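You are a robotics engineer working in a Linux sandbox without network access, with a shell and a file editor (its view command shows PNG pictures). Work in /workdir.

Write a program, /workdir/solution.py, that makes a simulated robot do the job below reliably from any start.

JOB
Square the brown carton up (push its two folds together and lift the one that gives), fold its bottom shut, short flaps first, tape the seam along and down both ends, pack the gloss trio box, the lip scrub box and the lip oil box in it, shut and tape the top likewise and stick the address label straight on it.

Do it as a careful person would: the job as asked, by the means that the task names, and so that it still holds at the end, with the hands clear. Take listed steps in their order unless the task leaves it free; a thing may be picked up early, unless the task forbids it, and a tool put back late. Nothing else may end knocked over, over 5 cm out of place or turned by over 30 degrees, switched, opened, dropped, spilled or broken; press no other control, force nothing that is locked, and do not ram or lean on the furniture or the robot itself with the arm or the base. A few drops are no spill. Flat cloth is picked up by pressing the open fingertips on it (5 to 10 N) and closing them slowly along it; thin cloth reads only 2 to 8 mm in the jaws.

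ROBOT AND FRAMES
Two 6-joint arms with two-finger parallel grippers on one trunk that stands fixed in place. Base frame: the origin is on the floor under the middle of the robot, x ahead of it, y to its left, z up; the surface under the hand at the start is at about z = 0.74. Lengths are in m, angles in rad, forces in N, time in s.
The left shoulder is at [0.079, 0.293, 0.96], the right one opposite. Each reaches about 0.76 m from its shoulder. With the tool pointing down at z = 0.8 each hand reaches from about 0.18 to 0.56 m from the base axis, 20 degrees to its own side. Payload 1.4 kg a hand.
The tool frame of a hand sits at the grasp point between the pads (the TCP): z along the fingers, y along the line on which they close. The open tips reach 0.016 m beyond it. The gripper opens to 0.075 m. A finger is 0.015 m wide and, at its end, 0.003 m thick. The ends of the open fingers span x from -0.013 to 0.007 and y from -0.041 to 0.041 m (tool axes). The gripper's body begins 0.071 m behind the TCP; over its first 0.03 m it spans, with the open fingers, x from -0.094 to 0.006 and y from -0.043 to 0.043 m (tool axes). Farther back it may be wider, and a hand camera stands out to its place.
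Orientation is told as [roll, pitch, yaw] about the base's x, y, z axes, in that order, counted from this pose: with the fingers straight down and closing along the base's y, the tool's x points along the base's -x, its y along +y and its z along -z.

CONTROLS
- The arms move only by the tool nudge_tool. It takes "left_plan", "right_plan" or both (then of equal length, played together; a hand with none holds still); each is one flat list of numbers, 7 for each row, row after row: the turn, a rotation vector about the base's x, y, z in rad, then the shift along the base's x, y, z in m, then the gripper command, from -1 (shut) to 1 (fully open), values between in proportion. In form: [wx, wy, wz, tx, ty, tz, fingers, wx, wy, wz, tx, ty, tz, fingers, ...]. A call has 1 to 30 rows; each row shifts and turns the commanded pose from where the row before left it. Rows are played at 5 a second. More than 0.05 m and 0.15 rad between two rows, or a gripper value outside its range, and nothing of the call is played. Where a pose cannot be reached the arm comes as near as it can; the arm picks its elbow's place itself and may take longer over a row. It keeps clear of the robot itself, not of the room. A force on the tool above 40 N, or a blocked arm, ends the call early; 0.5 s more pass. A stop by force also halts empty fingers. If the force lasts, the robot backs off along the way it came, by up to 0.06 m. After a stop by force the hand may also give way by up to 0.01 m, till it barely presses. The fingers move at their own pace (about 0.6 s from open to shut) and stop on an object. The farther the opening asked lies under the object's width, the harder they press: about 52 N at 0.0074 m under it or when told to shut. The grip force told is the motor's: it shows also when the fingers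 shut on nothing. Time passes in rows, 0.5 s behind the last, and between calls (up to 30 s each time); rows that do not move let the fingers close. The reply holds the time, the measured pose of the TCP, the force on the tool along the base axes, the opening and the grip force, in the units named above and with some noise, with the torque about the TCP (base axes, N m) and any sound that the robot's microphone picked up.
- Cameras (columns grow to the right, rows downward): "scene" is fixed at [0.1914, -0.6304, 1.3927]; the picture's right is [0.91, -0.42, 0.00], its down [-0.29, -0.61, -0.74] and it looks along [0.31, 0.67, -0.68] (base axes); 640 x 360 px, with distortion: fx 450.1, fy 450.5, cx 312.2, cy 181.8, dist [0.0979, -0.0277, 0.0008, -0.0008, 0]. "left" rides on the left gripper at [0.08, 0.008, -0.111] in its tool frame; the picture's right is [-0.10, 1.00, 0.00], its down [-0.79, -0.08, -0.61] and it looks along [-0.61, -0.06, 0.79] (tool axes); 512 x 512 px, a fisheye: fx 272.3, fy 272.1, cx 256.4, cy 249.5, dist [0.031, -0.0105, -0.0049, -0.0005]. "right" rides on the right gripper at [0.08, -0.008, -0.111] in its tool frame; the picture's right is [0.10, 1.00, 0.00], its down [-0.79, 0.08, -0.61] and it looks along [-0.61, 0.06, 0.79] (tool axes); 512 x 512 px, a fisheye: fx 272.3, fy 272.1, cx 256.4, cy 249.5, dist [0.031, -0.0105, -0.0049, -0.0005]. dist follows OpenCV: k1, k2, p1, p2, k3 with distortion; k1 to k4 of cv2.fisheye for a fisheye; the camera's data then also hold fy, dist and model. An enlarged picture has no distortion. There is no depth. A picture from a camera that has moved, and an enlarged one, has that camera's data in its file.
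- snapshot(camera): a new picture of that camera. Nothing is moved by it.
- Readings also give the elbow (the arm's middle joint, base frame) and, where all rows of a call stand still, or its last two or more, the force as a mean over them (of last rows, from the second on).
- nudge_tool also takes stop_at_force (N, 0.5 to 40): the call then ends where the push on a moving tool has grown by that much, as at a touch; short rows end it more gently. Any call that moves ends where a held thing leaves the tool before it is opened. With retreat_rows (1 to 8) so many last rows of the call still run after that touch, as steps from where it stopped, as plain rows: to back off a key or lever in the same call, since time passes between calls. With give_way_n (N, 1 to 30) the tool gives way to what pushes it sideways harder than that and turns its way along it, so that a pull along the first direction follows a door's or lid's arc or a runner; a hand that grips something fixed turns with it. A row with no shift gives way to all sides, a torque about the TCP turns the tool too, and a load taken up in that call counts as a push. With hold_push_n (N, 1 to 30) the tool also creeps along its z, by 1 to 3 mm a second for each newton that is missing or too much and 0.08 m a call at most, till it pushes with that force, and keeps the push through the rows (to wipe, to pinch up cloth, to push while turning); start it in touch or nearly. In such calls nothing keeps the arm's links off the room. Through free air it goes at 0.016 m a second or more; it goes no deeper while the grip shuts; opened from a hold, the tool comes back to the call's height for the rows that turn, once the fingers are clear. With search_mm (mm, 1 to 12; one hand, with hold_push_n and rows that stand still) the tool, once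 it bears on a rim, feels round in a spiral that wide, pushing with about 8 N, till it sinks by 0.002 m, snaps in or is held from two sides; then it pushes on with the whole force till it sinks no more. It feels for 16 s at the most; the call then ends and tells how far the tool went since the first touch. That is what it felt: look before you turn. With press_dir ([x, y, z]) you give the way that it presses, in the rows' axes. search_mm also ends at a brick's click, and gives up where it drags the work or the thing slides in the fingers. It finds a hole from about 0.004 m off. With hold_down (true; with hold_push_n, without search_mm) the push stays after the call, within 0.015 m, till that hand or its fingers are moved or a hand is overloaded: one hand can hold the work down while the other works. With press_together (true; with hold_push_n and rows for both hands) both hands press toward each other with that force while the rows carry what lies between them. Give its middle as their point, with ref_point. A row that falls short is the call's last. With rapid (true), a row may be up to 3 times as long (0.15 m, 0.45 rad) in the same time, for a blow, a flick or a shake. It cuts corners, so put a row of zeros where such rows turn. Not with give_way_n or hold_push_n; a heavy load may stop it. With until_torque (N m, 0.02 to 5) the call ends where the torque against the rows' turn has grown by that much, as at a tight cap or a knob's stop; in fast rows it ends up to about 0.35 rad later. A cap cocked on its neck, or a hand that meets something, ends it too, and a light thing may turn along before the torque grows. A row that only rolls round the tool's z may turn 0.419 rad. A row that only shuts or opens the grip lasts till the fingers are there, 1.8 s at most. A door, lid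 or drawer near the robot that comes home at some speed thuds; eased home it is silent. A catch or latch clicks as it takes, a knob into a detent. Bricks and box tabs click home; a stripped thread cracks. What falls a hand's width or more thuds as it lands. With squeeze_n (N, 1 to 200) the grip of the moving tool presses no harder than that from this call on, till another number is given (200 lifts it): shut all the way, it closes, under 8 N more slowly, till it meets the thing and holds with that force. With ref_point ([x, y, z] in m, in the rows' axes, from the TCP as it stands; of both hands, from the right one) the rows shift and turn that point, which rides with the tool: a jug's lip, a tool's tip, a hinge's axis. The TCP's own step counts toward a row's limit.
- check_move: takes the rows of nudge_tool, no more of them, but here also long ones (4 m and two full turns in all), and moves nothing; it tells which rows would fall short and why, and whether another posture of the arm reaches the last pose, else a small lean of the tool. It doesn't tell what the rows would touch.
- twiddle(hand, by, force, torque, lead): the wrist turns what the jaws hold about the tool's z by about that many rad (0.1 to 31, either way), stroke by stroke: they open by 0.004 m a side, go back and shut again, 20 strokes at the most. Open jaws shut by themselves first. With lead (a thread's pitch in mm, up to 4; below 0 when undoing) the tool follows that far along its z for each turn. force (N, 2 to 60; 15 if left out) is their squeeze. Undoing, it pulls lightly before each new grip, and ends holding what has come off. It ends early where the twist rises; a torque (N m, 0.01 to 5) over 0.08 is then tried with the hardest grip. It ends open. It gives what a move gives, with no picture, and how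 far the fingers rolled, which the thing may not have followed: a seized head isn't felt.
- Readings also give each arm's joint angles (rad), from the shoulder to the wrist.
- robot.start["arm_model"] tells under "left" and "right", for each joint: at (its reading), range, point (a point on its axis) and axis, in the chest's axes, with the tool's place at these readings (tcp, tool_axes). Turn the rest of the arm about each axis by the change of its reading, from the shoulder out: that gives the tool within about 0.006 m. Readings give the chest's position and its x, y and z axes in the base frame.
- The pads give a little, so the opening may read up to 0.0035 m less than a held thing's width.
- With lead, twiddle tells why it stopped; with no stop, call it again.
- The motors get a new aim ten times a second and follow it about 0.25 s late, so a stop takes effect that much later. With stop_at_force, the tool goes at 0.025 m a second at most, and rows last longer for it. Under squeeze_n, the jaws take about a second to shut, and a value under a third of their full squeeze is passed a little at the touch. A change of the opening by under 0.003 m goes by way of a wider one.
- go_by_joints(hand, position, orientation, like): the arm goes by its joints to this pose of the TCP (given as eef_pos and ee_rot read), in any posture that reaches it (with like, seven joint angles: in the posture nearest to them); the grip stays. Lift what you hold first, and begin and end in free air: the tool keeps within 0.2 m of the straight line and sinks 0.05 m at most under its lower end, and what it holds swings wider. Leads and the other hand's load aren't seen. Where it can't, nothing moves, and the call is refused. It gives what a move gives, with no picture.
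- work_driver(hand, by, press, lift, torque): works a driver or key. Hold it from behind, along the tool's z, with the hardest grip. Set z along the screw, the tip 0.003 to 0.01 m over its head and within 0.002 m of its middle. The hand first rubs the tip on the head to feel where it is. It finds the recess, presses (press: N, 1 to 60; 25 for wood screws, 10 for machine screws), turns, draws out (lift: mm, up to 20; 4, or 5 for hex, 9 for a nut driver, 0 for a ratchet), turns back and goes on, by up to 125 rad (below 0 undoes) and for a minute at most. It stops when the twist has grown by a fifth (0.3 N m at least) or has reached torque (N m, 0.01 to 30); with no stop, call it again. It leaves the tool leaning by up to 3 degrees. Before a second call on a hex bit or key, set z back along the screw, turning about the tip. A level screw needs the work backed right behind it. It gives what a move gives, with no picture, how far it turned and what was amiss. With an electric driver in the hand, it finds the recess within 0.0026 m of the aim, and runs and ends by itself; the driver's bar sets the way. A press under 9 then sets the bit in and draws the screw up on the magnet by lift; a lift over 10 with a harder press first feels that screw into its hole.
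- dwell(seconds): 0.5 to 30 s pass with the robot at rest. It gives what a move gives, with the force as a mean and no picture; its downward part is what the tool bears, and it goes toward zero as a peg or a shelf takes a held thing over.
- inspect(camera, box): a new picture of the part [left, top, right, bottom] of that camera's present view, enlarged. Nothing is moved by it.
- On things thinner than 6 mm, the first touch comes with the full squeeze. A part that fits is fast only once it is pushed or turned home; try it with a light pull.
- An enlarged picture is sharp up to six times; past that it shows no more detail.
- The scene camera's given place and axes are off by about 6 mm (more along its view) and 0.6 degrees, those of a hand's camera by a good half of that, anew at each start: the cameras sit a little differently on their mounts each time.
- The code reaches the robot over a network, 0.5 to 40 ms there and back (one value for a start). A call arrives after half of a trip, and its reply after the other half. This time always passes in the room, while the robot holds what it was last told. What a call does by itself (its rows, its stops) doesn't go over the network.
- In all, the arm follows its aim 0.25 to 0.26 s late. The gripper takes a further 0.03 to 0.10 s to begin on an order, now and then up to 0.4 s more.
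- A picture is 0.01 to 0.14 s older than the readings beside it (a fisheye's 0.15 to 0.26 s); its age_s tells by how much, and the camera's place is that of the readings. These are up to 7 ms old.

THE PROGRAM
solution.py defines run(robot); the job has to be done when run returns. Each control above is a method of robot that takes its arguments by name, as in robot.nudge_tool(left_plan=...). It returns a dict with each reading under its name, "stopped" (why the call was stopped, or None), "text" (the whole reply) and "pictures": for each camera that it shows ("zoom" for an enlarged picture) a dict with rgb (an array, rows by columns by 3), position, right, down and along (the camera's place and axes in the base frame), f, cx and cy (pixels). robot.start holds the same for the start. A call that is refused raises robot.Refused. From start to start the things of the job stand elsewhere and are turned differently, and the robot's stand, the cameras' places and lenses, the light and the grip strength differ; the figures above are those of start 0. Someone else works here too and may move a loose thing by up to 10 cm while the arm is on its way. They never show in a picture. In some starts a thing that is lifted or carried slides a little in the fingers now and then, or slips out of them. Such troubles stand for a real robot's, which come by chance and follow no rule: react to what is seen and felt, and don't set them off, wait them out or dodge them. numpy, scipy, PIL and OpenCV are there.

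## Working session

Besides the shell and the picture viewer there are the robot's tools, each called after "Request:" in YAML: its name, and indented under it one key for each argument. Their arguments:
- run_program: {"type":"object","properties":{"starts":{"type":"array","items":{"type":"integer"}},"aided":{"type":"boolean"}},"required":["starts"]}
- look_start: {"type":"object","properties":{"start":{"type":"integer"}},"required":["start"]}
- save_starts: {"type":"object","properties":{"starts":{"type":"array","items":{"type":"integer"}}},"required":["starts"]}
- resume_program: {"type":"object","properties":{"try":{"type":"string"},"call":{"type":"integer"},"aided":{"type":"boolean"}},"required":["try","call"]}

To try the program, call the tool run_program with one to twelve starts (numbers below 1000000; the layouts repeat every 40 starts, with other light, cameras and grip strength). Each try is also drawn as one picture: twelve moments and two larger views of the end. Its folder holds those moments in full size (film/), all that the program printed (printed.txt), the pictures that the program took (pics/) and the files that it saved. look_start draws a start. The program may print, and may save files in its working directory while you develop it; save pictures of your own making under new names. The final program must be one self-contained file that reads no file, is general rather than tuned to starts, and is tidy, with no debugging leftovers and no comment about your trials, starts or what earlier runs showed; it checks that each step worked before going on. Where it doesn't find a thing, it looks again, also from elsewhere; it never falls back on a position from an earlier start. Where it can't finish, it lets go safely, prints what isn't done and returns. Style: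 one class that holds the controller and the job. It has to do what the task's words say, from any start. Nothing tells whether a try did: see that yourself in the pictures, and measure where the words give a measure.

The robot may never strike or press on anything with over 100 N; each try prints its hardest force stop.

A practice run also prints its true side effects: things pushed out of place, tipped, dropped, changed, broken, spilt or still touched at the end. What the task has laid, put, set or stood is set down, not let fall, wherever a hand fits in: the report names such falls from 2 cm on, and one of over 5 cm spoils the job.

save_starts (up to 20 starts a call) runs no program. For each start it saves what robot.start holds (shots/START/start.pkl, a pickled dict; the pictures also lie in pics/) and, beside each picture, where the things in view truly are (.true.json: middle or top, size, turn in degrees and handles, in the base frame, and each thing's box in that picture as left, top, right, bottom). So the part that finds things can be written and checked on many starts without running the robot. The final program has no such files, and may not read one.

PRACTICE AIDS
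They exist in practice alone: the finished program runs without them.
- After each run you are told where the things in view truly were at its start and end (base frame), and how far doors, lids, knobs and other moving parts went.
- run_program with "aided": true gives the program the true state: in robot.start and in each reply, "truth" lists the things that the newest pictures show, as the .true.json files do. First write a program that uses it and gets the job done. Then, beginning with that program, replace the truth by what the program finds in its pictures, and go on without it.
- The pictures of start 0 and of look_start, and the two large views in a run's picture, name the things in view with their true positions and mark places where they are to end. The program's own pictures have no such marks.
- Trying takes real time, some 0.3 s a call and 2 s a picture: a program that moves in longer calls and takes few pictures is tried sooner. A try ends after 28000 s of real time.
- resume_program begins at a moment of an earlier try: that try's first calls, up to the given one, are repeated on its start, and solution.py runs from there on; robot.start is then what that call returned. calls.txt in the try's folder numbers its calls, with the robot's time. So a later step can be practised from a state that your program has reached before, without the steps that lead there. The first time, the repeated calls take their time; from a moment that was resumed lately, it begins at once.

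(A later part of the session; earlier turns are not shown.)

```bash
cd /workdir; cat src/ba_vision.py src/bb_things.py
```

```text
# ---------------------------------------------------------------- seeing

Camera = namedtuple('Camera', 'p R lens')
# A hand camera's picture (logarithmic colours, nan where the robot hides the scene) and its arm's joint readings.
View = namedtuple('View', 'hand q mount image')
# Points along edges, the stretch that each stands for, the way to the edge's bright side, and its kind.
Edges = namedtuple('Edges', 'points steps sides kinds')
# Fitted parameters and cameras, the information on both, and for each view how much edge each point lies on.
Fit = namedtuple('Fit', 'x cameras information support')
STEP, LINE, ANY = range(3)
GAZE = frame_zx(vec(-.3, 0, 1), EX)
WOBBLE = np.repeat([.002, .35 * DEG], 3)
ERROR_SPREADS = np.r_[vec(1, 1, 1, 2.5, 2, 2.5) * DEG, .003, .003, .004, [.35 * DEG] * 3, .009, .007, .004, [.7 * DEG] * 3]
# Brightness, red over green and green over blue against the table's wood, and the spread of brightness and hue.
COLOURS = {'wood': (0, 0, 0, .4, .04), 'card': (-.35, .07, .07, .4, .04), 'tape': (-.32, .23, .32, .6, .11),
           'pink': (-.15, .23, -.34, .5, .11), 'green': (-.17, -.33, -.08, .5, .1), 'yellow': (-.15, 0, .42, .5, .12),
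           'red': (-.46, .72, -.13, .6, .2), 'white': (.2, -.13, -.22, .35, .07), 'black': (-.9, -.15, -.26, .6, .12)}


def project(camera, points):
    fx, fy, cx, cy, *dist = camera.lens
    x, y, z = np.moveaxis((points - camera.p) @ camera.R, -1, 0)
    r = np.hypot(x, y) + 1e-12
    angle = np.arctan2(r, z)
    scale = angle * np.polyval([*dist[::-1], 1], np.minimum(angle ** 2, 1.5)) / r
    return np.stack([cx + fx * x * scale, cy + fy * y * scale], -1)


def wobbled(camera, x):
    return camera._replace(p=camera.p + camera.R @ x[:3], R=camera.R @ turn(x[3:]))


def carried(mount, p, R):
    return mount._replace(p=p + R @ mount.p, R=R @ mount.R)


def arm_of(hand, error):
    return Arm(ARMS[hand].root + error[12:15], turn(error[15:]))


def camera_of(view, error):
    """The camera of a view, given the errors of the joints' zeros, of the camera's mount and of the arm's mount."""
    return wobbled(carried(view.mount, *forward(arm_of(view.hand, error), view.q + error[:6])[:2]), error[6:12])


def colours(image, pixels):
    flat = pixels.reshape(len(pixels), -1, 2).astype(np.float32)
    found = cv2.remap(image, flat[..., 0], flat[..., 1], cv2.INTER_LINEAR, borderValue=(np.nan,) * 3)
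    return found.reshape(*pixels.shape[:-1], 3)


def tints(values):
    return values @ np.array([[1 / 3, 1, 0], [1 / 3, -1, 1], [1 / 3, 0, -1]], np.float32)


def likeness(tint, colour):
    *mean, light, hue = COLOURS[colour]
    miss = (tint - mean) / (light, hue, hue)
    return np.exp(-dot(miss, miss) / 2)


def gaze_at(target, direction, distance, up):
    """The waypoint from which a hand's camera has the target in the clear part of its picture."""
    R = frame_zx(direction, up) @ GAZE.T
    return Way(target - unit(direction) * distance - R @ LENS, R, 1)


def blind_spots(mount, grip, size):
    """The pixels that show the hand itself or lie outside the lens."""
    finger = np.array([[.008, -.002, .019], [-.008, -.002, .019], [.008, .006, .019], [.008, -.002, -.07],
                       [-.055, -.002, -.04], [.008, .012, -.03], [.01, .03, -.06], [-.05, .03, -.06]])
    finger = finger + EY * .01875 * (grip + 1)
    body = np.array([[x, y, z] for x in (-.09, .01) for y in (-.048, .048) for z in (-.062, -.09, -.2)])
    rows, columns = np.indices(size)
    mask = (np.hypot(columns - mount.lens[2], rows - mount.lens[3]) > 290).astype(np.uint8)
    for part in (finger, finger * vec(1, -1, 1), body):
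        between = np.linspace(part[:, None], part[None], 5).reshape(-1, 3)
        cv2.fillConvexPoly(mask, cv2.convexHull(project(mount, between).astype(np.int32)), 1)
    return mask


def hidden(eye, points, solids):
    """Whether a box stands between the eye and each point."""
    rays, found = points - eye, np.zeros(points.shape[:-1], bool)
    for box in solids:
        start, way, half = (eye - box.c) @ box.R, rays @ box.R + 1e-12, box.half - .0006
        near, far = (-np.sign(way) * half - start) / way, (np.sign(way) * half - start) / way
        enter, leave = reduce(np.maximum, near.T).T, reduce(np.minimum, far.T).T
        found |= (enter < np.minimum(leave, 1)) & (leave > 0)
    return found


def square_grid(reach, cell):
    steps = np.arange(-reach, reach + 1) * cell
    return np.stack(np.meshgrid(steps, steps, 0, indexing='ij'), -1)[:, :, 0]


def best_match(charts, cell, marks, yaws, allowed):
    """Score, cell and yaw at which the marks, coloured rectangles, stand out best in their charts."""
    best = (-9, 0, 0)
    for yaw in yaws:
        score = allowed - 1.
        for chart, (_, middle, half, framed) in zip(charts, marks):
            around = square_grid(int((length(np.abs(middle[:2]) + half) * 1.1 + .02) / cell), cell) @ yawed(yaw) - middle
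            gap = np.maximum(np.abs(around[..., 0]) - half[0], np.abs(around[..., 1]) - half[1])
            inside, band = gap < 0, (gap > 0) & (gap < .012 + .1 * min(half))
            weights = (inside / inside.sum() - framed * band / band.sum()) / len(marks)
            score = score + cv2.filter2D(chart, -1, weights.astype(np.float32), borderType=cv2.BORDER_CONSTANT)
        best = max(best, (score.max(), score.argmax(), yaw))
    return best


def edge(a, b, side=EZ, kind=ANY, gap=.012):
    count = max(int(length(b - a) / gap + .5 + 1e-6), 1)
    same = np.ones((count, 1))
    return Edges(a + (b - a) * (np.arange(count)[:, None] + .5) / count, same * (b - a) / count, same * side,
                 np.full(count, kind))


def circle(centre, radius, count):
    out = heading(np.linspace(0, 360, count, endpoint=False)[:, None])
    return Edges(centre + out * radius, np.cross(EZ, out) * radius * 4 / count, out, np.full(count, ANY))


def joined(edges):
    return Edges(*map(np.concatenate, zip(*edges)))


def placed(edges, c, R):
    return Edges(c + edges.points @ R.T, edges.steps @ R.T, edges.sides @ R.T, edges.kinds)


def moved(box, c, R):
    return Box(c + R @ box.c, R @ box.R, box.half)


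@cache
def block_edges(half, gap):
    axes = np.diag(half)
    return joined([edge(a * axes[i - 1] + b * axes[i - 2] - axes[i], a * axes[i - 1] + b * axes[i - 2] + axes[i], gap=gap)
                   for i in range(3) if half[i] > .004 for a in (-1, 1) for b in (-1, 1)])


def edges_of(boxes, gap=.012):
    return joined([placed(block_edges(tuple(box.half), gap), box.c, box.R) for box in boxes])


def trace(camera, edges):
    """Where the edges' points lie in the picture, their stretch, and the direction to their bright side."""
    pixels = project(camera, edges.points)
    along = project(camera, edges.points + edges.steps) - pixels
    across = unit(along[:, ::-1] * vec(1, -1))
    flip = dot(project(camera, edges.points + edges.sides * .002) - pixels, across) < 0
    return pixels, along, np.where(flip[:, None], -across, across)


def edge_profiles(image, pixels, along, across, kinds, reach):
    """How much edge there is beside each point, every half pixel, and whether the point is in the picture."""
    offsets = np.arange(-reach - 4, reach + 4.1, .5)[:, None, None]
    spread = np.linspace(-.4, .4, 5)[:, None]
    values = colours(image, pixels[:, None, None] + across[:, None, None] * offsets + along[:, None, None] * spread).mean(2)
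    slope = gaussian_filter1d(values, 1.6, 1, order=1, truncate=3) * 4
    valley = gaussian_filter1d(values.mean(2), 2.2, 1, order=2, truncate=3) * 24
    strength = np.choose(kinds[:, None], [slope.mean(2), valley, length(slope) * .7])
    strength = np.maximum(np.nan_to_num(strength[:, 8:-8]), 0)
    return strength / (strength + .1), np.isfinite(values[:, len(offsets) // 2, 0])


def climb(J, x, profiles, blur, rng):
    """The change of the parameters x, in units of their spread, that puts most edge under the points."""
    middle, rows, best = profiles.shape[1] // 2, np.arange(len(profiles)), np.zeros(len(x))
    covariance = np.linalg.inv(J.T @ J / len(J) / (3 * blur) ** 2 + np.eye(len(x)))
    for b in np.geomspace(blur, max(blur / 4, .5), 6):
        soft = gaussian_filter1d(maximum_filter1d(profiles, int(b * 2) * 2 + 1, 1), b * 1.4, 1)
        soft[:, [0, -1]] = 0
        tries = best + rng.normal(size=(1000, len(x))) @ np.linalg.cholesky(covariance).T
        score = soft[rows, np.clip(np.rint(tries @ J.T * 2).astype(int) + middle, 0, 2 * middle)].mean(1)
        elite = tries[np.argsort(.002 * ((x + tries) ** 2).sum(1) - score)[:40]]
        best = elite[:12].mean(0)
        covariance = (elite - best).T @ (elite - best) / 30 + np.eye(len(x)) * 1e-6
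    return best


def snuggle(J, x, profiles):
    """The change of x that puts the points on the nearest edges, its information, and how much edge they have."""
    offsets, rows = (np.arange(profiles.shape[1]) - profiles.shape[1] // 2) / 2, np.arange(len(profiles))
    peak = (profiles * np.exp(-offsets ** 2 / 18))[:, 1:-1].argmax(1) + 1
    before, top, after = (profiles[rows, peak + k] for k in (-1, 0, 1))
    miss = offsets[peak] + .25 * np.clip((after - before) / (2 * top - before - after + 1e-6), -1, 1)
    change = np.zeros(len(x))
    for _ in range(6):
        weight = top / (1 + ((miss - J @ change) / .8) ** 2)
        information = J.T @ (J * weight[:, None])
        change = np.linalg.solve(information + np.eye(len(x)), J.T @ (weight * miss) - x)
    return change, information, weight


def cut_out(image, wood, names):
    """The picture with an even bright ground in place of all that has none of these colours."""
    tint = tints(cv2.blur(image, (3, 3))) - wood
    mask = np.clip(3 * sum(likeness(tint, name) for name in names) - .6, 0, 1).astype(np.float32)
    mask = cv2.morphologyEx(np.nan_to_num(mask), cv2.MORPH_CLOSE, np.ones((7, 7)))[..., None]
    return mask * image + (1 - mask) * np.float32(wood[0] + .2)


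def fit_edges(images, cameras, model, spreads, reach, rng, wobble):
    """Fits model(x, eye), which gives edges and the solids that may hide them, and the cameras to the pictures.

    Each picture comes whole, for the fine fit, and cut out, for the search.
    """
    count, scale = len(spreads), np.r_[spreads, np.tile(wobble, len(cameras))]

    def scene(x, i):
        x = x * scale
        return wobbled(cameras[i], x[count + 6 * i:][:6]), *model(x[:count], cameras[i].p)

    x = np.zeros(len(scale))
    for reach, blur in ((reach, reach / 8), (12, 1.8), (4, 0), (3, 0)):
        parts = []
        for i, image in enumerate(images):
            camera, edges, solids = scene(x, i)
            pixels, along, across = trace(camera, edges)
            profiles, seen = edge_profiles(image[blur > 0], pixels, along, across, edges.kinds, reach)
            J = np.zeros((len(pixels), len(x)))
            for k in [*range(count), *range(count + 6 * i, count + 6 * i + 6)]:
                nudged = scene(x + np.eye(len(x))[k] * .01, i)
                J[:, k] = dot(project(nudged[0], nudged[1].points) - pixels, across) * 100
            parts.append((J, profiles, seen & ~hidden(camera.p, edges.points, solids)))
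        J, profiles, seen = map(np.concatenate, zip(*parts))
        J, profiles, support = J[seen], profiles[seen], np.full(len(seen), np.nan)
        if len(J) < 10:
            return Fit(x[:count], cameras, None, np.zeros(1))
        if blur:
            x = x + climb(J, x, profiles, blur, rng)
        else:
            change, information, support[seen] = snuggle(J, x, profiles)
            x = x + change
    return Fit((x * scale)[:count], [scene(x, i)[0] for i in range(len(cameras))],
               information / np.outer(scale, scale), support)


# ---------------------------------------------------------------- the things

# Half the size of a thing that stands on the table, its colours, its coloured rectangles, the turns at which it is sought,
# and a function that gives its edges and solids for an eye; all in its own frame.
Thing = namedtuple('Thing', 'half colours marks turns shape')
# A level rectangle of one colour; a framed one has another colour all round it.
Mark = namedtuple('Mark', 'colour middle half framed', defaults=(True,))


def block(centre, half):
    return Box(vec(*centre), np.eye(3), vec(*half))


def flat_shape(eye):
    """Edges and creases of the flat carton; x runs from the fold under its upper short wall to the other fold."""
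    def at(x, y):
        return vec(x, y, min((x + .19) / .16, 1) * .0056)

    edges = [edge(at(.19, -.048), at(.19, .048), EX, STEP), edge(at(-.03, -.045), at(-.03, .045), EX, LINE)]
    for k in (1, -1):
        edges += [edge(at(.188, k * .052), at(.188, k * .128), EX, STEP),
                  edge(at(-.187, k * .0465), at(-.033, k * .0465), EY, LINE),
                  edge(at(-.027, k * .05), at(.187, k * .05), EY, LINE),
                  edge(at(-.03, k * .055), at(-.03, k * .125), EX, LINE)]
        facing = (eye[1] * k - .13) / eye[2]
        if facing < 0:
            edges += [edge(at(-.027, k * .13), at(.187, k * .13), EY * k, STEP),
                      edge(at(-.187, k * .1265), at(-.033, k * .1265), EY * k, STEP)]
        else:
            edges += [edge(vec(-.187, k * .13, -.007), vec(.027, k * .13, -.007), EY * k, STEP)]
        if facing > .3:
            edges += [edge(at(-.027, k * .13), at(.187, k * .13), -EY * k, STEP)]
    height = -.007 * (eye[0] < -.19)
    return joined(edges + [edge(vec(-.189, -.125, height), vec(-.189, .125, height), -EX, STEP)]), []


def plain_box(colour, *half):
    box = block((0, 0, 0), half)
    return Thing(box.half, [colour], [Mark(colour, (0, 0, z), half[:2]) for z in (half[2], -half[2])],
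                 np.arange(-90, 90, 9) * (.5 if half[0] == half[1] else 1), lambda eye: (edges_of([box], .007), [box]))


ROLLER, ROLL, GUN_WEIGHT = vec(.141, -.05, 0), vec(.036, .009, 0), 4.5
HANDLE = block((-.0915, -.017, 0), (.0615, .0105, .017))
GUN_EDGES = joined([circle(ROLL + EZ * .024, .053, 40), circle(ROLL + EZ * .025, .038, 32),
                    circle(ROLL + EZ * .029, .015, 12), circle(ROLLER + EZ * .025, .012, 12), edges_of([HANDLE], .009)])
GUN_BALLS = np.array([[x, -.017, 0, .019] for x in (-.14, -.11, -.08, -.05)]
                     + [[*(ROLL + heading(a) * .026), .032] for a in range(0, 360, 60)]
                     + [[x, y, z, .012] for x, y in ((.141, -.05), (.118, -.034), (.1, -.02)) for z in (-.018, .018)])
LABEL = block((0, -.026, .0375), (.038, .057, .0002))
FEEDER = block((0, .004, 0), (.06, .055, .037))
BOXES = ('gloss trio box', 'lip oil box', 'lip scrub box')
THINGS = {
    'flat carton': Thing(vec(.19, .13, .007), ['card'], [Mark('card', (0, 0, 0), (.19, .13))], range(-88, 90, 4), flat_shape),
    'gloss trio box': plain_box('pink', .0525, .025, .013),
    'lip oil box': plain_box('yellow', .0475, .016, .016),
    'lip scrub box': plain_box('green', .026, .026, .02),
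    'tape gun': Thing(vec(.154, .063, .029), ['red', 'tape', 'black'],
                      [Mark('red', (.036, .009, .026), (.034, .034)), Mark('red', (-.09, -.017, .015), (.06, .012))],
                      range(-180, 180, 6), lambda eye: (GUN_EDGES, [HANDLE, block(ROLL, (.04, .04, .022))])),
    'label feeder': Thing(vec(.06, .085, .038), ['white', 'black'],
                          [Mark('white', LABEL.c, LABEL.half[:2]), Mark('black', (0, .045, .037), (.055, .011), False)]
                          + [Mark('black', (x, 0, .037), (.009, .05), False) for x in (-.05, .05)],
                          range(-90, 90, 6), lambda eye: (edges_of([LABEL, FEEDER], .009), [LABEL, FEEDER])),
    'label': plain_box('white', .057, .038, .0002),
    'table': Thing(vec(.36, .6, 0), [], [Mark('wood', (0, 0, 0), (.36, .6), False)], range(-60, 60, 2), None),
    'leaflet': Thing(vec(.21, .03, 0), [], [Mark('white', (0, .03, 0), (.21, .03)), Mark('wood', (0, -.015, 0), (.21, .015), False)],
                     range(-21, 22, 3), None)}

# The set-up carton: the middle of its walls; its axes, along its long walls, across them and along the tube; how far
# it is off square; and the angles of the two short and the two long flaps, at the upper and at the lower end.
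Carton = namedtuple('Carton', 'c R skew flaps')
BOARD, FLAP, TOP = .0035, .08, .0535
OPEN, SHUT = (0, 0, 0, 0), (90, 90, 90, 90)


def panels(carton):
    """The carton's walls and flaps, by name."""
    (u, f, w), found = carton.R.T, {}
    across, square = mix(f, u, carton.skew), mix(u, -f, carton.skew)
    for i, (middle, inward) in enumerate(((u * .11, -square), (u * -.11, square), (across * .08, -f), (across * -.08, f))):
        kind, width, height = ('short', .08, .0465) if i < 2 else ('long', .11, .05)
        side = np.cross(w, inward)
        found[f'carton wall {i}'] = Box(carton.c + middle - inward * BOARD / 2, np.stack([inward, side, w], 1),
                                        vec(BOARD / 2, width + .002, height))
        for end, out, angle in zip(('upper', 'lower'), (w, -w), carton.flaps[:, i]):
            along, face = mix(out, inward, angle), mix(inward, -out, angle)
            found[f'carton {end} {kind} flap {i}'] = Box(
                carton.c + middle + out * height + along * FLAP / 2 - face * BOARD / 2,
                np.stack([face, side, along], 1), vec(BOARD / 2, width - .002, FLAP / 2))
    return found


def settled(carton):
    """The carton, set down on the table."""
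    lowest = min(box.c[2] - np.abs(box.R[2]) @ box.half for box in panels(carton).values())
    return carton._replace(c=carton.c + EZ * (TABLE - lowest))


def lying(flat, skew):
    """The tube that the flat carton makes when its lower wall stays in place."""
    u, w, _ = flat.R.T
    return settled(Carton(flat.c - u * .08 * (1 + sin(skew)), np.c_[u, -EZ, w], skew, np.zeros((2, 4))))


def standing(c, yaw, upper, lower):
    return settled(Carton(c, yawed(yaw), 0, vec(upper, lower)))


def on(box, grasp, lift=0, force=None):
    """The waypoint for a grasp that is given in the frame of the box."""
    return Way(box.c + box.R @ grasp.p + EZ * lift, box.R @ grasp.R, grasp.grip, force)


def between(a, b, share):
    """The box that is part of the way from a to b."""
    return Box(a.c + (b.c - a.c) * share, turn(turn_of(b.R @ a.R.T) * share) @ a.R, a.half)


def apart(a, b):
    """How far the farthest corner of a box lies from where it was."""
    return length(corners(a) - corners(b)).max()


def finger_on(h, box, hold, lift=0, force=None):
    """Shut fingers on a point of the box, leaning away from their arm's root and rolled as the hold tells."""
    point, lean, roll = hold
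    p = box.c + box.R @ point
    out = unit(at_height(p - ARMS[h].root, 0))
    return poke(p + EZ * lift, frame_zx(mix(-EZ, out, lean), -out) @ yawed(roll), -EZ, force)


def holds_at(points):
    return [(point, lean, roll) for point in points for lean in (10, 25, 38, 48, -12, -28) for roll in (0, 45, -45, 90, -90)]


def balls_of(name):
    """The balls that cover a thing that is carried, in its own frame."""
    return GUN_BALLS if name == 'tape gun' else np.c_[corners(block((0, 0, 0), THINGS[name].half - .008)), [.008] * 8]


def grasps_on(name, leans):
    """The ways to take a small box across its width, in its own frame."""
    half = THINGS[name].half
    return [Way(EZ * (.024 - half[2]), frame_zy(mix(-EZ, heading(yaw), lean), heading(yaw + 90)), 1)
            for lean in leans for yaw in range(0, 360, 90 if half[0] == half[1] else 180)]


def gun_grasps(side):
    """The ways to take the gun's handle: with the hand's camera toward the nose (-1) or away from it (1)."""
    return [Way(vec(-.045, -.017, -.004), frame_zy(mix(-EZ, EX, lean), EY * side), .6)
            for lean in ((15, 20, 10) if side < 0 else (0, 10, 20, 30))]


# Balls that cover the flat carton, and these with the room that squaring it up takes.
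FLAT_BALLS = np.array([[x, y, 0, .06] for x in np.linspace(-.15, .15, 5) for y in (-.09, 0, .09)])
SQUARING_BALLS = np.vstack([FLAT_BALLS, [[-.22, y, 0, .07] for y in (-.07, .07)], [[-.28, .045, .04, .07], [.2, 0, 0, .07]]])
# The yaws of the carton for its short flaps and the packing, and for its long flaps and the taping.
ACROSS, ASLANT = -90, -32
# Where the left hand works most easily.
HANDY = vec(.35, .26, TABLE)
# The leans of the hand that packs a box, and of the hand that only moves it.
UPRIGHT = (0, 6, -6)
LEANING = UPRIGHT + (15, -15, 25, -25, 35, -35, 45, -45)
# Where each box lies in the carton: across it, and over its floor.
STOWAGE = {'gloss trio box': (.021, 0), 'lip oil box': (-.031, 0), 'lip scrub box': (.021, .026)}
# Azimuth and pitch of the pictures that give the overview.
GLANCES = {'left': ((-40, 3), (-45, 44), (0, 14), (-10, 44)), 'right': ((-35, 8), (-25, 42), (20, 34), (45, 5))}
FURTHER_GLANCES = {'left': ((-70, 25), (-25, 25), (15, 0)), 'right': ((-5, 15), (50, 25), (75, 0))}
```

```bash
cd /workdir; cat src/d_see.py src/z_dev.py
```

```text
    # ------------------------------------------------------------ looking

    def view_of(self, h):
        picture, (p, R) = self.reading['pictures'][h], self.read_pose(h)
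        axes = np.c_[picture['right'], picture['down'], picture['along']]
        self.mount[h] = Camera((picture['position'] - p) @ R, R.T @ axes,
                               [picture[k] for k in ('f', 'fy', 'cx', 'cy')] + list(picture['dist']))
        view = View(h, inverse(ARMS[h], p, R)[0], self.mount[h], np.log(picture['rgb'].astype(np.float32) + 8))
        camera, blind = self.camera(view), blind_spots(view.mount, opening(self.width(h)), view.image.shape[:2])
        centres, radii = self.balls(OTHER[h])
        sizes = 1.2 * camera.lens[0] * (radii + .012) / length(centres - camera.p)
        for pixel, size in zip(project(camera, centres), sizes):
            cv2.circle(blind, pixel.astype(int), int(size), 1, -1)
        view.image[blind > 0] = np.nan
        return view

    def snap(self, h):
        self.wait(.5)
        self.reading = {**self.reading, **self.robot.snapshot(camera=h)}
        return self.view_of(h)

    def camera(self, view):
        return camera_of(view, self.error[view.hand])

    def perch(self, h, azimuth, pitch, z=1.01):
        """A waypoint high over the near part of the table; the azimuth counts outward."""
        out = heading(azimuth if h == 'left' else -azimuth)
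        return Way(at_height(ARMS[h].root + out * .26, z), frame_zx(mix(-EZ, out, pitch), -out), 1)

    def rest(self, h):
        self.go(h, self.perch(h, -5 if h == 'left' else 25, 15))

    def glance(self, h, azimuth, pitch):
        self.go(h, self.perch(h, azimuth, pitch))
        return self.snap(h)

    def view_ways(self, h, centre, leans, distances):
        """Waypoints within easy reach from which the camera looks at the centre."""
        draws = self.rng.uniform((0, 0, leans[0], distances[0]), (360, 360, leans[1], distances[1]), (2500, 4))
        ways = [gaze_at(centre, mix(-EZ, heading(a), lean), distance, heading(b)) for a, b, lean, distance in draws]
        score = self.rate(h, [[way] for way in ways], room=.045)
        ways = [way for way, x in zip(ways, score) if x > min(.7, score.max() - .1)]
        if score.max() < .3:
            raise Trouble(f'the {h} camera cannot be brought near enough')
        return ways, np.array([inverse(self.arm[h], way.p, way.R)[0] for way in ways])

    def look(self, h, points, leans=(0, 60), ignore=()):
        """A picture in which as many of the points as may be are in clear sight."""
        centre = points.mean(0)
        ways, q = self.view_ways(h, centre, leans, length(points - centre).max() + vec(.13, .33))
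        blind = cv2.dilate(blind_spots(self.mount[h], 1, (512, 512)), np.ones((25, 25)))
        cameras = [carried(self.mount[h], way.p, way.R) for way in ways]
        pixels = np.array([project(camera, points) for camera in cameras])
        columns, rows = np.moveaxis(np.clip(pixels, 10, 501).astype(int), -1, 0)
        lost = (blind[rows, columns] > 0) | (np.abs(pixels - 256) > 246).any(-1)
        solids = [box for name, box in self.room.items() if not name.startswith(('table', *ignore))]
        lost |= np.array([hidden(camera.p, points, solids) for camera in cameras])
        rays = np.array([camera.p - centre for camera in cameras])
        cost = lost.mean(1) + .12 * np.abs(q - self.target[h].q).max(1) + .7 * length(rays) - .3 * unit(rays)[:, 2]
        self.go(h, ways[cost.argmin()])
        return self.snap(h)

    def tints_at(self, view, points, solids=()):
        camera = self.camera(view)
        found = tints(colours(cv2.blur(view.image, (3, 3)), project(camera, points))) - self.wood[view.hand]
        found[hidden(camera.p, points, solids)] = np.nan
        return found

    def chart(self, views, colour, points):
        """How like the colour each point is, from -.5 to .5; 0 where it is not seen."""
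        total, weights = 0, 1e-4
        for view in views:
            like = likeness(self.tints_at(view, points, [self.room['trunk']]), colour) - .5
            weight = np.isfinite(like) * unit(self.camera(view).p - points)[..., 2] ** 4
            total, weights = total + np.nan_to_num(like) * weight, weights + weight
        return (total / weights).astype(np.float32)

    def seek(self, name, views, guess, within, turns=None):
        """Where the thing's colours are best seen round the guess, and how well."""
        thing = THINGS[name]
        cell = .0035 + .015 * min(thing.half[:2])
        points = square_grid(int((within + thing.half.max()) / cell), cell) + guess.c
        allowed = length(points - guess.c) < within
        charts = [self.chart(views, mark.colour, points + EZ * mark.middle[2]) for mark in thing.marks]
        if name == 'table':
            charts = [np.maximum(charts[0], -.1)]
        else:
            allowed &= self.on_table(points, 0)
        yaws = yaw_of(guess.R[:, 0]) + vec(*(thing.turns if turns is None else turns))
        score, index, yaw = best_match(charts, cell, thing.marks, yaws, allowed)
        return Box(points.reshape(-1, 3)[index], yawed(yaw), thing.half), score

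    def fit(self, views, names, model, spreads, reach, wobble=WOBBLE):
        images = [(view.image, cut_out(view.image, self.wood[view.hand], names) if names else view.image) for view in views]
        return fit_edges(images, [self.camera(view) for view in views], model, spreads, reach, self.rng, wobble)

    def fit_thing(self, name, box, views, spread, reach, wobble=WOBBLE):
        """The thing's box, shifted and turned so that its edges lie on those in the pictures, and the fit."""
        def box_at(x):
            return Box(box.c + vec(x[0], x[1], 0), yawed(x[2]) @ box.R, box.half)

        def model(x, eye):
            edges, solids = THINGS[name].shape((eye - box.c) @ box.R)
            c, R, _ = box_at(x)
            return placed(edges, c, R), [moved(solid, c, R) for solid in solids]

        fit = self.fit(views, THINGS[name].colours, model, vec(1, 1, .7 / box.half[0] / DEG) * spread, reach, wobble)
        return box_at(fit.x), fit

    def gauge(self, h, centre, count):
        """Pictures of the centre from postures that differ as much as they can."""
        ways, q = self.view_ways(h, centre, (0, 52), (.25, .4))
        J = np.array([np.c_[jacobian(self.arm[h], x), np.eye(6)[:, :2] * .5] for x in q]) * vec(10, 10, 10, 3, 3, 3)[:, None]
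        known, chosen, views = np.eye(8), [], []
        for _ in range(count):
            gains = known + np.swapaxes(J, 1, 2) @ J
            chosen.append(np.argmax(np.linalg.slogdet(gains)[1] - 9 * np.isin(range(len(q)), chosen)))
            known = gains[chosen[-1]]
        for i in sorted(chosen, key=lambda i: q[i, 5]):
            self.go(h, ways[i])
            views.append(self.snap(h))
        self.rest(h)
        return views

    def calibrate(self, views, anew):
        """Finds the errors of the arms and their cameras from pictures of the flat carton."""
        start, sights = self.room['flat carton'], []
        for view in views:
            box = self.seek('flat carton', [view], start, .1, range(-16, 17, 4))[0] if anew else start
            fit = self.fit_thing('flat carton', box, [view], 1e-6, 40 if anew else 20, WOBBLE * (12 if anew else 2.5))[1]
            if np.nanmean(fit.support) > .2 and np.isfinite(fit.support).mean() > .45:
                doubt = np.linalg.inv(fit.information[3:, 3:] + np.eye(6) * 1e3) + np.diag(WOBBLE * .7) ** 2
                camera = carried(fit.cameras[0], -box.c @ box.R, box.R.T)
                sights.append((view, camera, np.linalg.cholesky(np.linalg.inv(doubt))))
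        if min(sum(sight[0].hand == h for sight in sights) for h in HANDS) < 5:
            raise Trouble('the flat carton is not seen well enough to gauge the arms')

        def unpack(x):
            box = Box(start.c + vec(x[0], x[1], 0) * .1, yawed(x[2] * 20) @ start.R, start.half)
            return box, dict(zip(HANDS, x[3:].reshape(2, -1) * ERROR_SPREADS))

        def misses(x):
            (box, error), rows = unpack(x), []
            for view, camera, weights in sights:
                seen, due = carried(camera, box.c, box.R), camera_of(view, error[view.hand])
                rows.append(np.r_[(due.p - seen.p) @ seen.R, turn_of(seen.R.T @ due.R)] @ weights)
            return np.array(rows)

        x = np.zeros(3 + 2 * len(ERROR_SPREADS))
        J = np.stack([(misses(step) - misses(x)) * 100 for step in np.eye(len(x)) * .01], -1)
        for _ in range(15):
            miss = misses(x)
            trust = 1 / (1 + (length(miss) / max(5, 1.5 * np.median(length(miss)))) ** 2)
            weighted = (J * trust[:, None, None]).reshape(-1, len(x))
            x -= np.linalg.solve(weighted.T @ weighted + np.eye(len(x)), weighted.T @ (miss * trust[:, None]).ravel() + x)
        self.room['flat carton'], self.error = unpack(x)
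        for h in HANDS:
            self.arm[h] = arm_of(h, self.error[h])
            self.take_over(h, 1)
        return length(miss)

    def on_table(self, points, margin):
        table = self.table_top
        return (np.abs((points - table.c) @ table.R)[..., :2] < table.half[:2] - margin).all(-1)

    def chart_room(self, views):
        """Finds the table, with the walls and the clutter beside it, and the leaflet."""
        self.table_top = c, R, half = self.seek('table', views, block((.55, -.15, TABLE), (0, 0, 0)), .3)[0]
        self.room['side wall'] = moved(block((.3, half[1] + .2, 0), (1, .2, 1)), c, R)
        self.room['rear wall'] = moved(block((half[0] + .2, 0, 0), (.2, 1, 1)), c, R)
        self.room['clutter'] = moved(block((0, -half[1] - .3, 0), (.4, .24, .12)), c, R)
        c, R, _ = self.seek('leaflet', views, Box(c + R[:, 0] * .14, R @ yawed(-90), half), .16)[0]
        self.room['leaflet'] = moved(block((0, .02, .16), (.23, .025, .17)), c, R @ turn(-34 * DEG * EX))

    def gauge_wood(self, views):
        """The tint of the table's wood in each camera: it is brighter than most of what lies before the robot."""
        for h in HANDS:
            found = np.vstack([self.tints_at(view, square_grid(30, .01) * (.7, 1.2, 0) + (.45, -.12, TABLE)).reshape(-1, 3)
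                               for view in views if view.hand == h])
            found = found[np.isfinite(found[:, 0])]
            low, high = np.percentile(found[:, 0], (55, 90))
            self.wood[h] = self.wood[h] + np.median(found[(found[:, 0] > low) & (found[:, 0] < high)], 0)

    def overview(self, glances):
        self.rest('right')
        views = []
        for h in HANDS:
            views += [self.glance(h, *aim) for aim in glances[h]]
            self.rest(h)
        return views

    def find(self, name, views):
        """Seeks a thing all over the table, in further pictures if need be."""
        R = self.room[name].R if name in self.room else self.table_top.R @ yawed(-90)
        guess = Box(self.table_top.c + EZ * THINGS[name].half[2], R, THINGS[name].half)
        for glances in (None, FURTHER_GLANCES):
            views += self.overview(glances) if glances else []
            box, score = self.seek(name, views, guess, .7)
            if score > (.2 if name == 'label feeder' else .3):
                self.room[name] = box
                return
        raise Trouble(f'the {name} is not found')

    def recognize(self, name, views):
        """Takes the thing's place from pictures that show it from near by; tells whether it was where it was thought."""
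        before = self.room[name]
        box, score = self.seek(name, views, before, .13)
        box, fit = self.fit_thing(name, box, views, *((.004, 14) if name in BOXES else (.008, 24)))
        if score < .24 or np.nanmean(fit.support) < .15:
            return None
        self.room[name] = box
        return apart(before, box)

    def locate(self, name, *hands):
        """Looks at a thing from near by, again if it has been moved, and all over the table if it is gone."""
        for _ in range(4):
            moved_by = self.recognize(name, [self.look(h, corners(self.room[name]), ignore=[name]) for h in hands])
            if moved_by is None:
                self.find(name, self.overview(GLANCES))
            elif moved_by < .045:
                return self.room[name]
        raise Trouble(f'the {name} is not seen clearly')

    def set_carton(self, carton):
        self.carton = carton
        self.room.pop('flat carton', None)
        self.room.update(panels(carton))

    def fit_carton(self, guess, views, skew, flaps):
        """The carton that fits the pictures best; skew and flaps are the spreads of these angles."""
        def carton_at(x):
            return settled(Carton(guess.c + vec(x[0], x[1], 0), yawed(x[2]) @ guess.R, guess.skew + x[3],
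                                  guess.flaps + vec(x[4:], OPEN)))

        def model(x, eye):
            boxes = panels(carton_at(x)).values()
            return edges_of(boxes, .016), boxes

        fit = self.fit(views, [], model, np.r_[.02, .02, 8, skew, np.ones(4) * flaps], 80)
        return carton_at(fit.x), np.nanmean(fit.support)

    def see_carton(self, hands=HANDS, skew=2, flaps=3):
        """Looks at the carton and takes its place and its angles from the pictures."""
        points = np.vstack([corners(box) for box in panels(self.carton).values()])
        views = [self.look(h, points, (15, 65), ['carton']) for h in hands]
        self.set_carton(self.fit_carton(self.carton, views, skew, flaps)[0])
        return views


# ================================================================ development shim (not in the final program)
import builtins, pickle, sys, os, glob, time, traceback
np.set_printoptions(precision=4, suppress=True, linewidth=200)
LOG = None
def log(*a):
    builtins.print(*a, file=LOG, flush=True)
def I(x): return ','.join(str(int(round(v))) if np.isfinite(v) else 'nan' for v in np.ravel(x))
def plain(x):
    if isinstance(x, tuple) and hasattr(x, '_fields'): return {'__nt': type(x).__name__, 'v': [plain(v) for v in x]}
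    if isinstance(x, dict): return {k: plain(v) for k, v in x.items()}
    if isinstance(x, (list, tuple)): return type(x)(plain(v) for v in x)
    return x
def unplain(x):
    if isinstance(x, dict) and '__nt' in x: return globals()[x['__nt']](*[unplain(v) for v in x['v']])
    if isinstance(x, dict): return {k: unplain(v) for k, v in x.items()}
    if isinstance(x, (list, tuple)): return type(x)(unplain(v) for v in x)
    return x
def caller(n=1):
    f = sys._getframe(2); names = []
    while f and len(names) < n:
        if f.f_code.co_name not in ('play', 'move', 'go', 'snap', 'view_of', 'attempt', '<lambda>', '<listcomp>', 'look', 'glance', 'jaws', 'choose', 'choose_pair'): names.append(f'{f.f_code.co_name}:{f.f_lineno}')
        f = f.f_back
    return '<'.join(names)
def flat_true(T):
    a = []; b = []
    for k, p in (('', (0, 0)), (' left wall', (-.03, 0)), (' back wall', (.16, 0)), (' right wall', (.19, 0)), (' back top flap', (.16, .0905)), (' back bottom flap', (.16, -.0905)), (' front top flap', (0, .0905)), (' front bottom flap', (0, -.0905)), (' left top flap', (-.03, .087)), (' left bottom flap', (-.03, -.087)), (' right top flap', (.19, .087)), (' right bottom flap', (.19, -.087))):
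        if 'brown carton' + k in T: a.append(complex(*p)); b.append(complex(*T['brown carton' + k]['centre'][:2]))
    if len(a) < 3: return None
    a = np.array(a); b = np.array(b); r = ((b - b.mean()) * np.conj(a - a.mean())).sum(); r /= abs(r); c = b.mean() - r * (a.mean() - .08)
    return Box(vec(c.real, c.imag, TABLE + .007), yawed(np.angle(r) / DEG), THINGS['flat carton'].half)
SIDES = ('right', 'left', 'front', 'back')
def tube_true(T, old):
    """the true carton in its own frame (z toward the top); angles that are not listed stay as in old"""
    flaps = old.flaps.copy() if old else np.zeros((2, 4)); skew = old.skew if old else 0
    for e, end in enumerate(('top', 'bottom')):
        for i, side in enumerate(SIDES):
            if f'brown carton {side} {end} flap' in T: flaps[e, i] = T[f'brown carton {side} {end} flap']['now']
    for side, k in (('left', 1), ('right', 1), ('back', -1)):
        if f'brown carton {side} wall' in T: skew = k * (T[f'brown carton {side} wall']['now'] - 90)
    P = panels(Carton(0 * EZ, np.eye(3), skew, flaps)); a = []; b = []
    for i, side in enumerate(SIDES):
        kind = 'short' if i < 2 else 'long'
        for mine, name in ((f'carton wall {i}', f'brown carton {side} wall' if side != 'front' else 'brown carton'), (f'carton upper {kind} flap {i}', f'brown carton {side} top flap'), (f'carton lower {kind} flap {i}', f'brown carton {side} bottom flap')):
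            if name in T: a.append(P[mine].c); b.append(T[name]['centre'])
    if len(a) < 4: return None
    a = np.array(a); b = np.array(b); R = Rotation.align_vectors(b - b.mean(0), a - a.mean(0))[0].as_matrix()
    return Carton(b.mean(0) - R @ a.mean(0), R, skew, flaps)
def like(t, mine):
    """the true carton, with its axes named as in mine"""
    c, R, skew, flaps = t
    if R[:, 2] @ mine.R[:, 2] < 0: R, skew, flaps = R * vec(1, -1, -1), -skew, flaps[::-1, [0, 1, 3, 2]]
    if R[:, 0] @ mine.R[:, 0] < 0: R, flaps = R * vec(-1, -1, 1), flaps[:, [1, 0, 3, 2]]
    return Carton(c, R, skew, flaps)
class Spy:
    def __init__(s, robot): s.r, s.n, s.truth, s.start, s.Refused = robot, 0, {}, robot.start, robot.Refused; s.take(robot.start)
    def take(s, reply):
        s.fresh = {t['name']: t for t in reply.get('truth') or []}; s.truth.update(s.fresh)
        return reply
    def __getattr__(s, name):
        def call(**k):
            s.n += 1
            return s.take(getattr(s.r, name)(**k))
        return call
class Dev(Packer):
    USE_TRUTH = True
    def __init__(s, robot):
        super().__init__(Spy(robot)); s.pics = 0; s.frame = (0 * EZ, np.eye(3)); s.true_tube = None; s.first = 0; s.last_step = 99; s.seen = {}
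    def view_of(s, h):
        v = super().view_of(h); s.pics += 1; name = f'{s.pics:03d}_{h[0]}'; s.seen.update(s.robot.fresh)
        cv2.imwrite(name + '.png', s.reading['pictures'][h]['rgb'][:, :, ::-1])
        pickle.dump(plain(dict(view=v._replace(image=None), blind=np.packbits(np.isnan(v.image[..., 0])), truth=s.robot.truth, fresh=s.robot.fresh, state=s.state(), where=caller(3))), open(name + '.pkl', 'wb'))
        return v
    def state(s): return {k: v for k, v in s.__dict__.items() if k not in ('robot', 'reading', 'rng', 'seen', 'first', 'last_step')}
    def mine(s, x): return x._replace(c=s.frame[0] + s.frame[1] @ x.c, R=s.frame[1] @ x.R)
    def true_box(s, name, T):
        if name == 'flat carton': b = flat_true(T); return b and s.mine(b)
        t = T.get(name.replace('tape', 'red tape'))
        if name == 'label feeder':
            t = T.get('address label')
            return t and s.mine(Box(vec(*t['centre']) - yawed(t['yaw']) @ LABEL.c, yawed(t['yaw']), THINGS[name].half))
        return t and s.mine(Box(vec(*t['centre']), yawed(t['yaw']), THINGS[name].half))
    def miss(s, name, T):
        t, b = s.true_box(name, T), s.room[name]
        if not t: return '?'
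        return f"{I((b.c - t.c)[:2] * 1e3)} {wrap(yaw_of(b.R[:, 0]) - yaw_of(t.R[:, 0]), 90 if 'scrub' in name else 180 if 'box' in name else 360):.1f}"
    def calibrate(s, views, anew):
        miss = super().calibrate(views, anew); t = flat_true(s.robot.truth); b = s.room['flat carton']
        if t: R = b.R @ t.R.T; s.frame = (b.c - R @ t.c, R); log('cal', len(views), I(miss), 'frame', I((b.c - t.c) * 1e3), round(yaw_of(R[:, 0]), 1))
        return miss
    def seek(s, name, views, guess, within, turns=None):
        r = super().seek(name, views, guess, within, turns); s.score = r[1]; return r
    def fit(s, *a, **k):
        r = super().fit(*a, **k); s.support = np.nanmean(r.support); return r
    def find(s, name, views):
        try: super().find(name, views)
        except Trouble:
            t = s.true_box(name, s.robot.truth); log('NOT FOUND', name)
            if not (t and s.USE_TRUTH): raise
            s.room[name] = t
        log('find', name, round(s.score, 2), s.miss(name, s.robot.truth), 'at', I(s.room[name].c[:2] * 1e3), I(yaw_of(s.room[name].R[:, 0])))
    def recognize(s, name, views):
        r = super().recognize(name, views); T = s.seen; s.seen = {}
        log(f'  #{s.pics} recognize', name, f'{s.score:.2f} {s.support:.2f} moved', r and round(r * 1e3), 'err', s.miss(name, T), 'at', I(s.room[name].c[:2] * 1e3), I(yaw_of(s.room[name].R[:, 0])), caller())
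        return r
    def look(s, h, *a, **k):
        if sys._getframe(2).f_code.co_name != 'x' and h == 'left': s.seen = {}
        return super().look(h, *a, **k)
    def show(s, c): return f"{I(c.c * 1e3)} u{I(c.R[:, 0] * 100)} skew {c.skew:.0f} flaps {I(c.flaps[0])}/{I(c.flaps[1])}"
    def see_carton(s, *a, **k):
        guess = s.carton; s.seen = {}; r = super().see_carton(*a, **k); t = tube_true(s.seen, s.true_tube); c = s.carton
        if t:
            s.true_tube = t; t = like(s.mine(t), c); rot = turn_of(c.R @ t.R.T) / DEG
            log(f'  #{s.pics} carton true', s.show(t), f'| guess off {I((guess.c - t.c) * 1e3)} {I(turn_of(guess.R @ t.R.T) / DEG)} | fit {s.support:.2f} err', I((c.c - t.c) * 1e3), I(rot), f'{c.skew - t.skew:.0f}', I(c.flaps[0] - t.flaps[0]), caller())
            if s.USE_TRUTH and (length(c.c - t.c) > .012 or length(rot) > 5 or abs(c.skew - t.skew) > 6 or np.abs(c.flaps[0] - t.flaps[0]).max() > 15):
                s.set_carton(t._replace(R=turn(-rot * DEG * vec(-1, -1, 0)) @ t.R if length(rot[:2]) < 5 else t.R)); log('     (truth used)')
        else: log(f'  #{s.pics} carton fit', s.show(c), f'{s.support:.2f}', caller())
        return r
    def play(s, targets):
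        try: super().play(targets)
        except Trouble:
            log('STOP', caller(2), s.reading['text'][:600]); log({h: [I(t[h].q / DEG) for t in targets[::4]] for h in targets[0]}, {h: I(s.joints(h) / DEG) for h in HANDS}); raise
        ang = ' '.join(''.join(w[0] for w in k.split()[2:]) + f"={t['now']:.0f}" for k, t in s.robot.fresh.items() if 'now' in t and abs(t['now']) > 3)
        builtins.print(s.robot.n, f"t{s.reading['time_s']:.0f}", caller(2), *[f"{h[0]}:{I(s.pose(h).p * 1e3)} lag{I(s.lag(h) * 1e3)} F{I(s.reading[h + '_force'])} w{s.width(h) * 1e3:.0f} q{I(s.joints(h) / DEG)}" for h in targets[0]], ang, *re.findall('heard: .*', s.reading['text']), file=MOVES, flush=True)
    def roll_on(s, hold, along, over, pitch, *a):
        r = super().roll_on(hold, along, over, pitch, *a); at = s.gun_way(0, 0, 0).at
        builtins.print('     roller aim', I((along * 1e3, over * 1e3, pitch)), 'at', I(vec(*r) * 1e3), 'side', I(s.lag('right', at) @ s.carton.R[:, 1] * 1e3), file=MOVES, flush=True)
        return r
    def steps(s): return super().steps()[s.first:s.last_step + 1]
    def mark(s, i, name):
        pickle.dump(plain(dict(state=s.state(), truth=s.robot.truth, n=s.robot.n)), open(f'step{i}.pkl', 'wb'))
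        for f in (LOG, MOVES): builtins.print(f"STEP {i} {name} call {s.robot.n} t{s.reading['time_s']:.0f} real {time.time() - T0:.0f}", file=f, flush=True)
    def attempt(s, name, step):
        i = [x[0] for x in Packer.steps(s)].index(name); s.mark(i, name)
        def logged():
            try: step()
            except Trouble as t: log('TROUBLE', t, [f'{x.name}:{x.lineno}' for x in traceback.extract_tb(t.__traceback__)[1:]]); raise
        r = super().attempt(name, logged)
        if r and i == s.last_step: s.mark(i + 1, 'next')
        return r
def run(robot):
    global LOG, MOVES, T0
    LOG = open('log.txt', 'w'); MOVES = open('moves.txt', 'w'); T0 = time.time()
    s = Dev(robot); s.last_step = LAST
    if RESUME:
        d = unplain(pickle.load(open(f'/workdir/runs/{RESUME[0]}/step{RESUME[1]}.pkl', 'rb'))); s.__dict__.update(d['state']); s.first = RESUME[1]; s.robot.n = d.get('n', 316); s.robot.truth = {**d['truth'], **s.robot.truth}
    try: s.work()
    except Exception: log(traceback.format_exc()); raise
    finally: log(f"END call {s.robot.n} t{s.reading['time_s']:.0f} real {time.time() - T0:.0f}")
```

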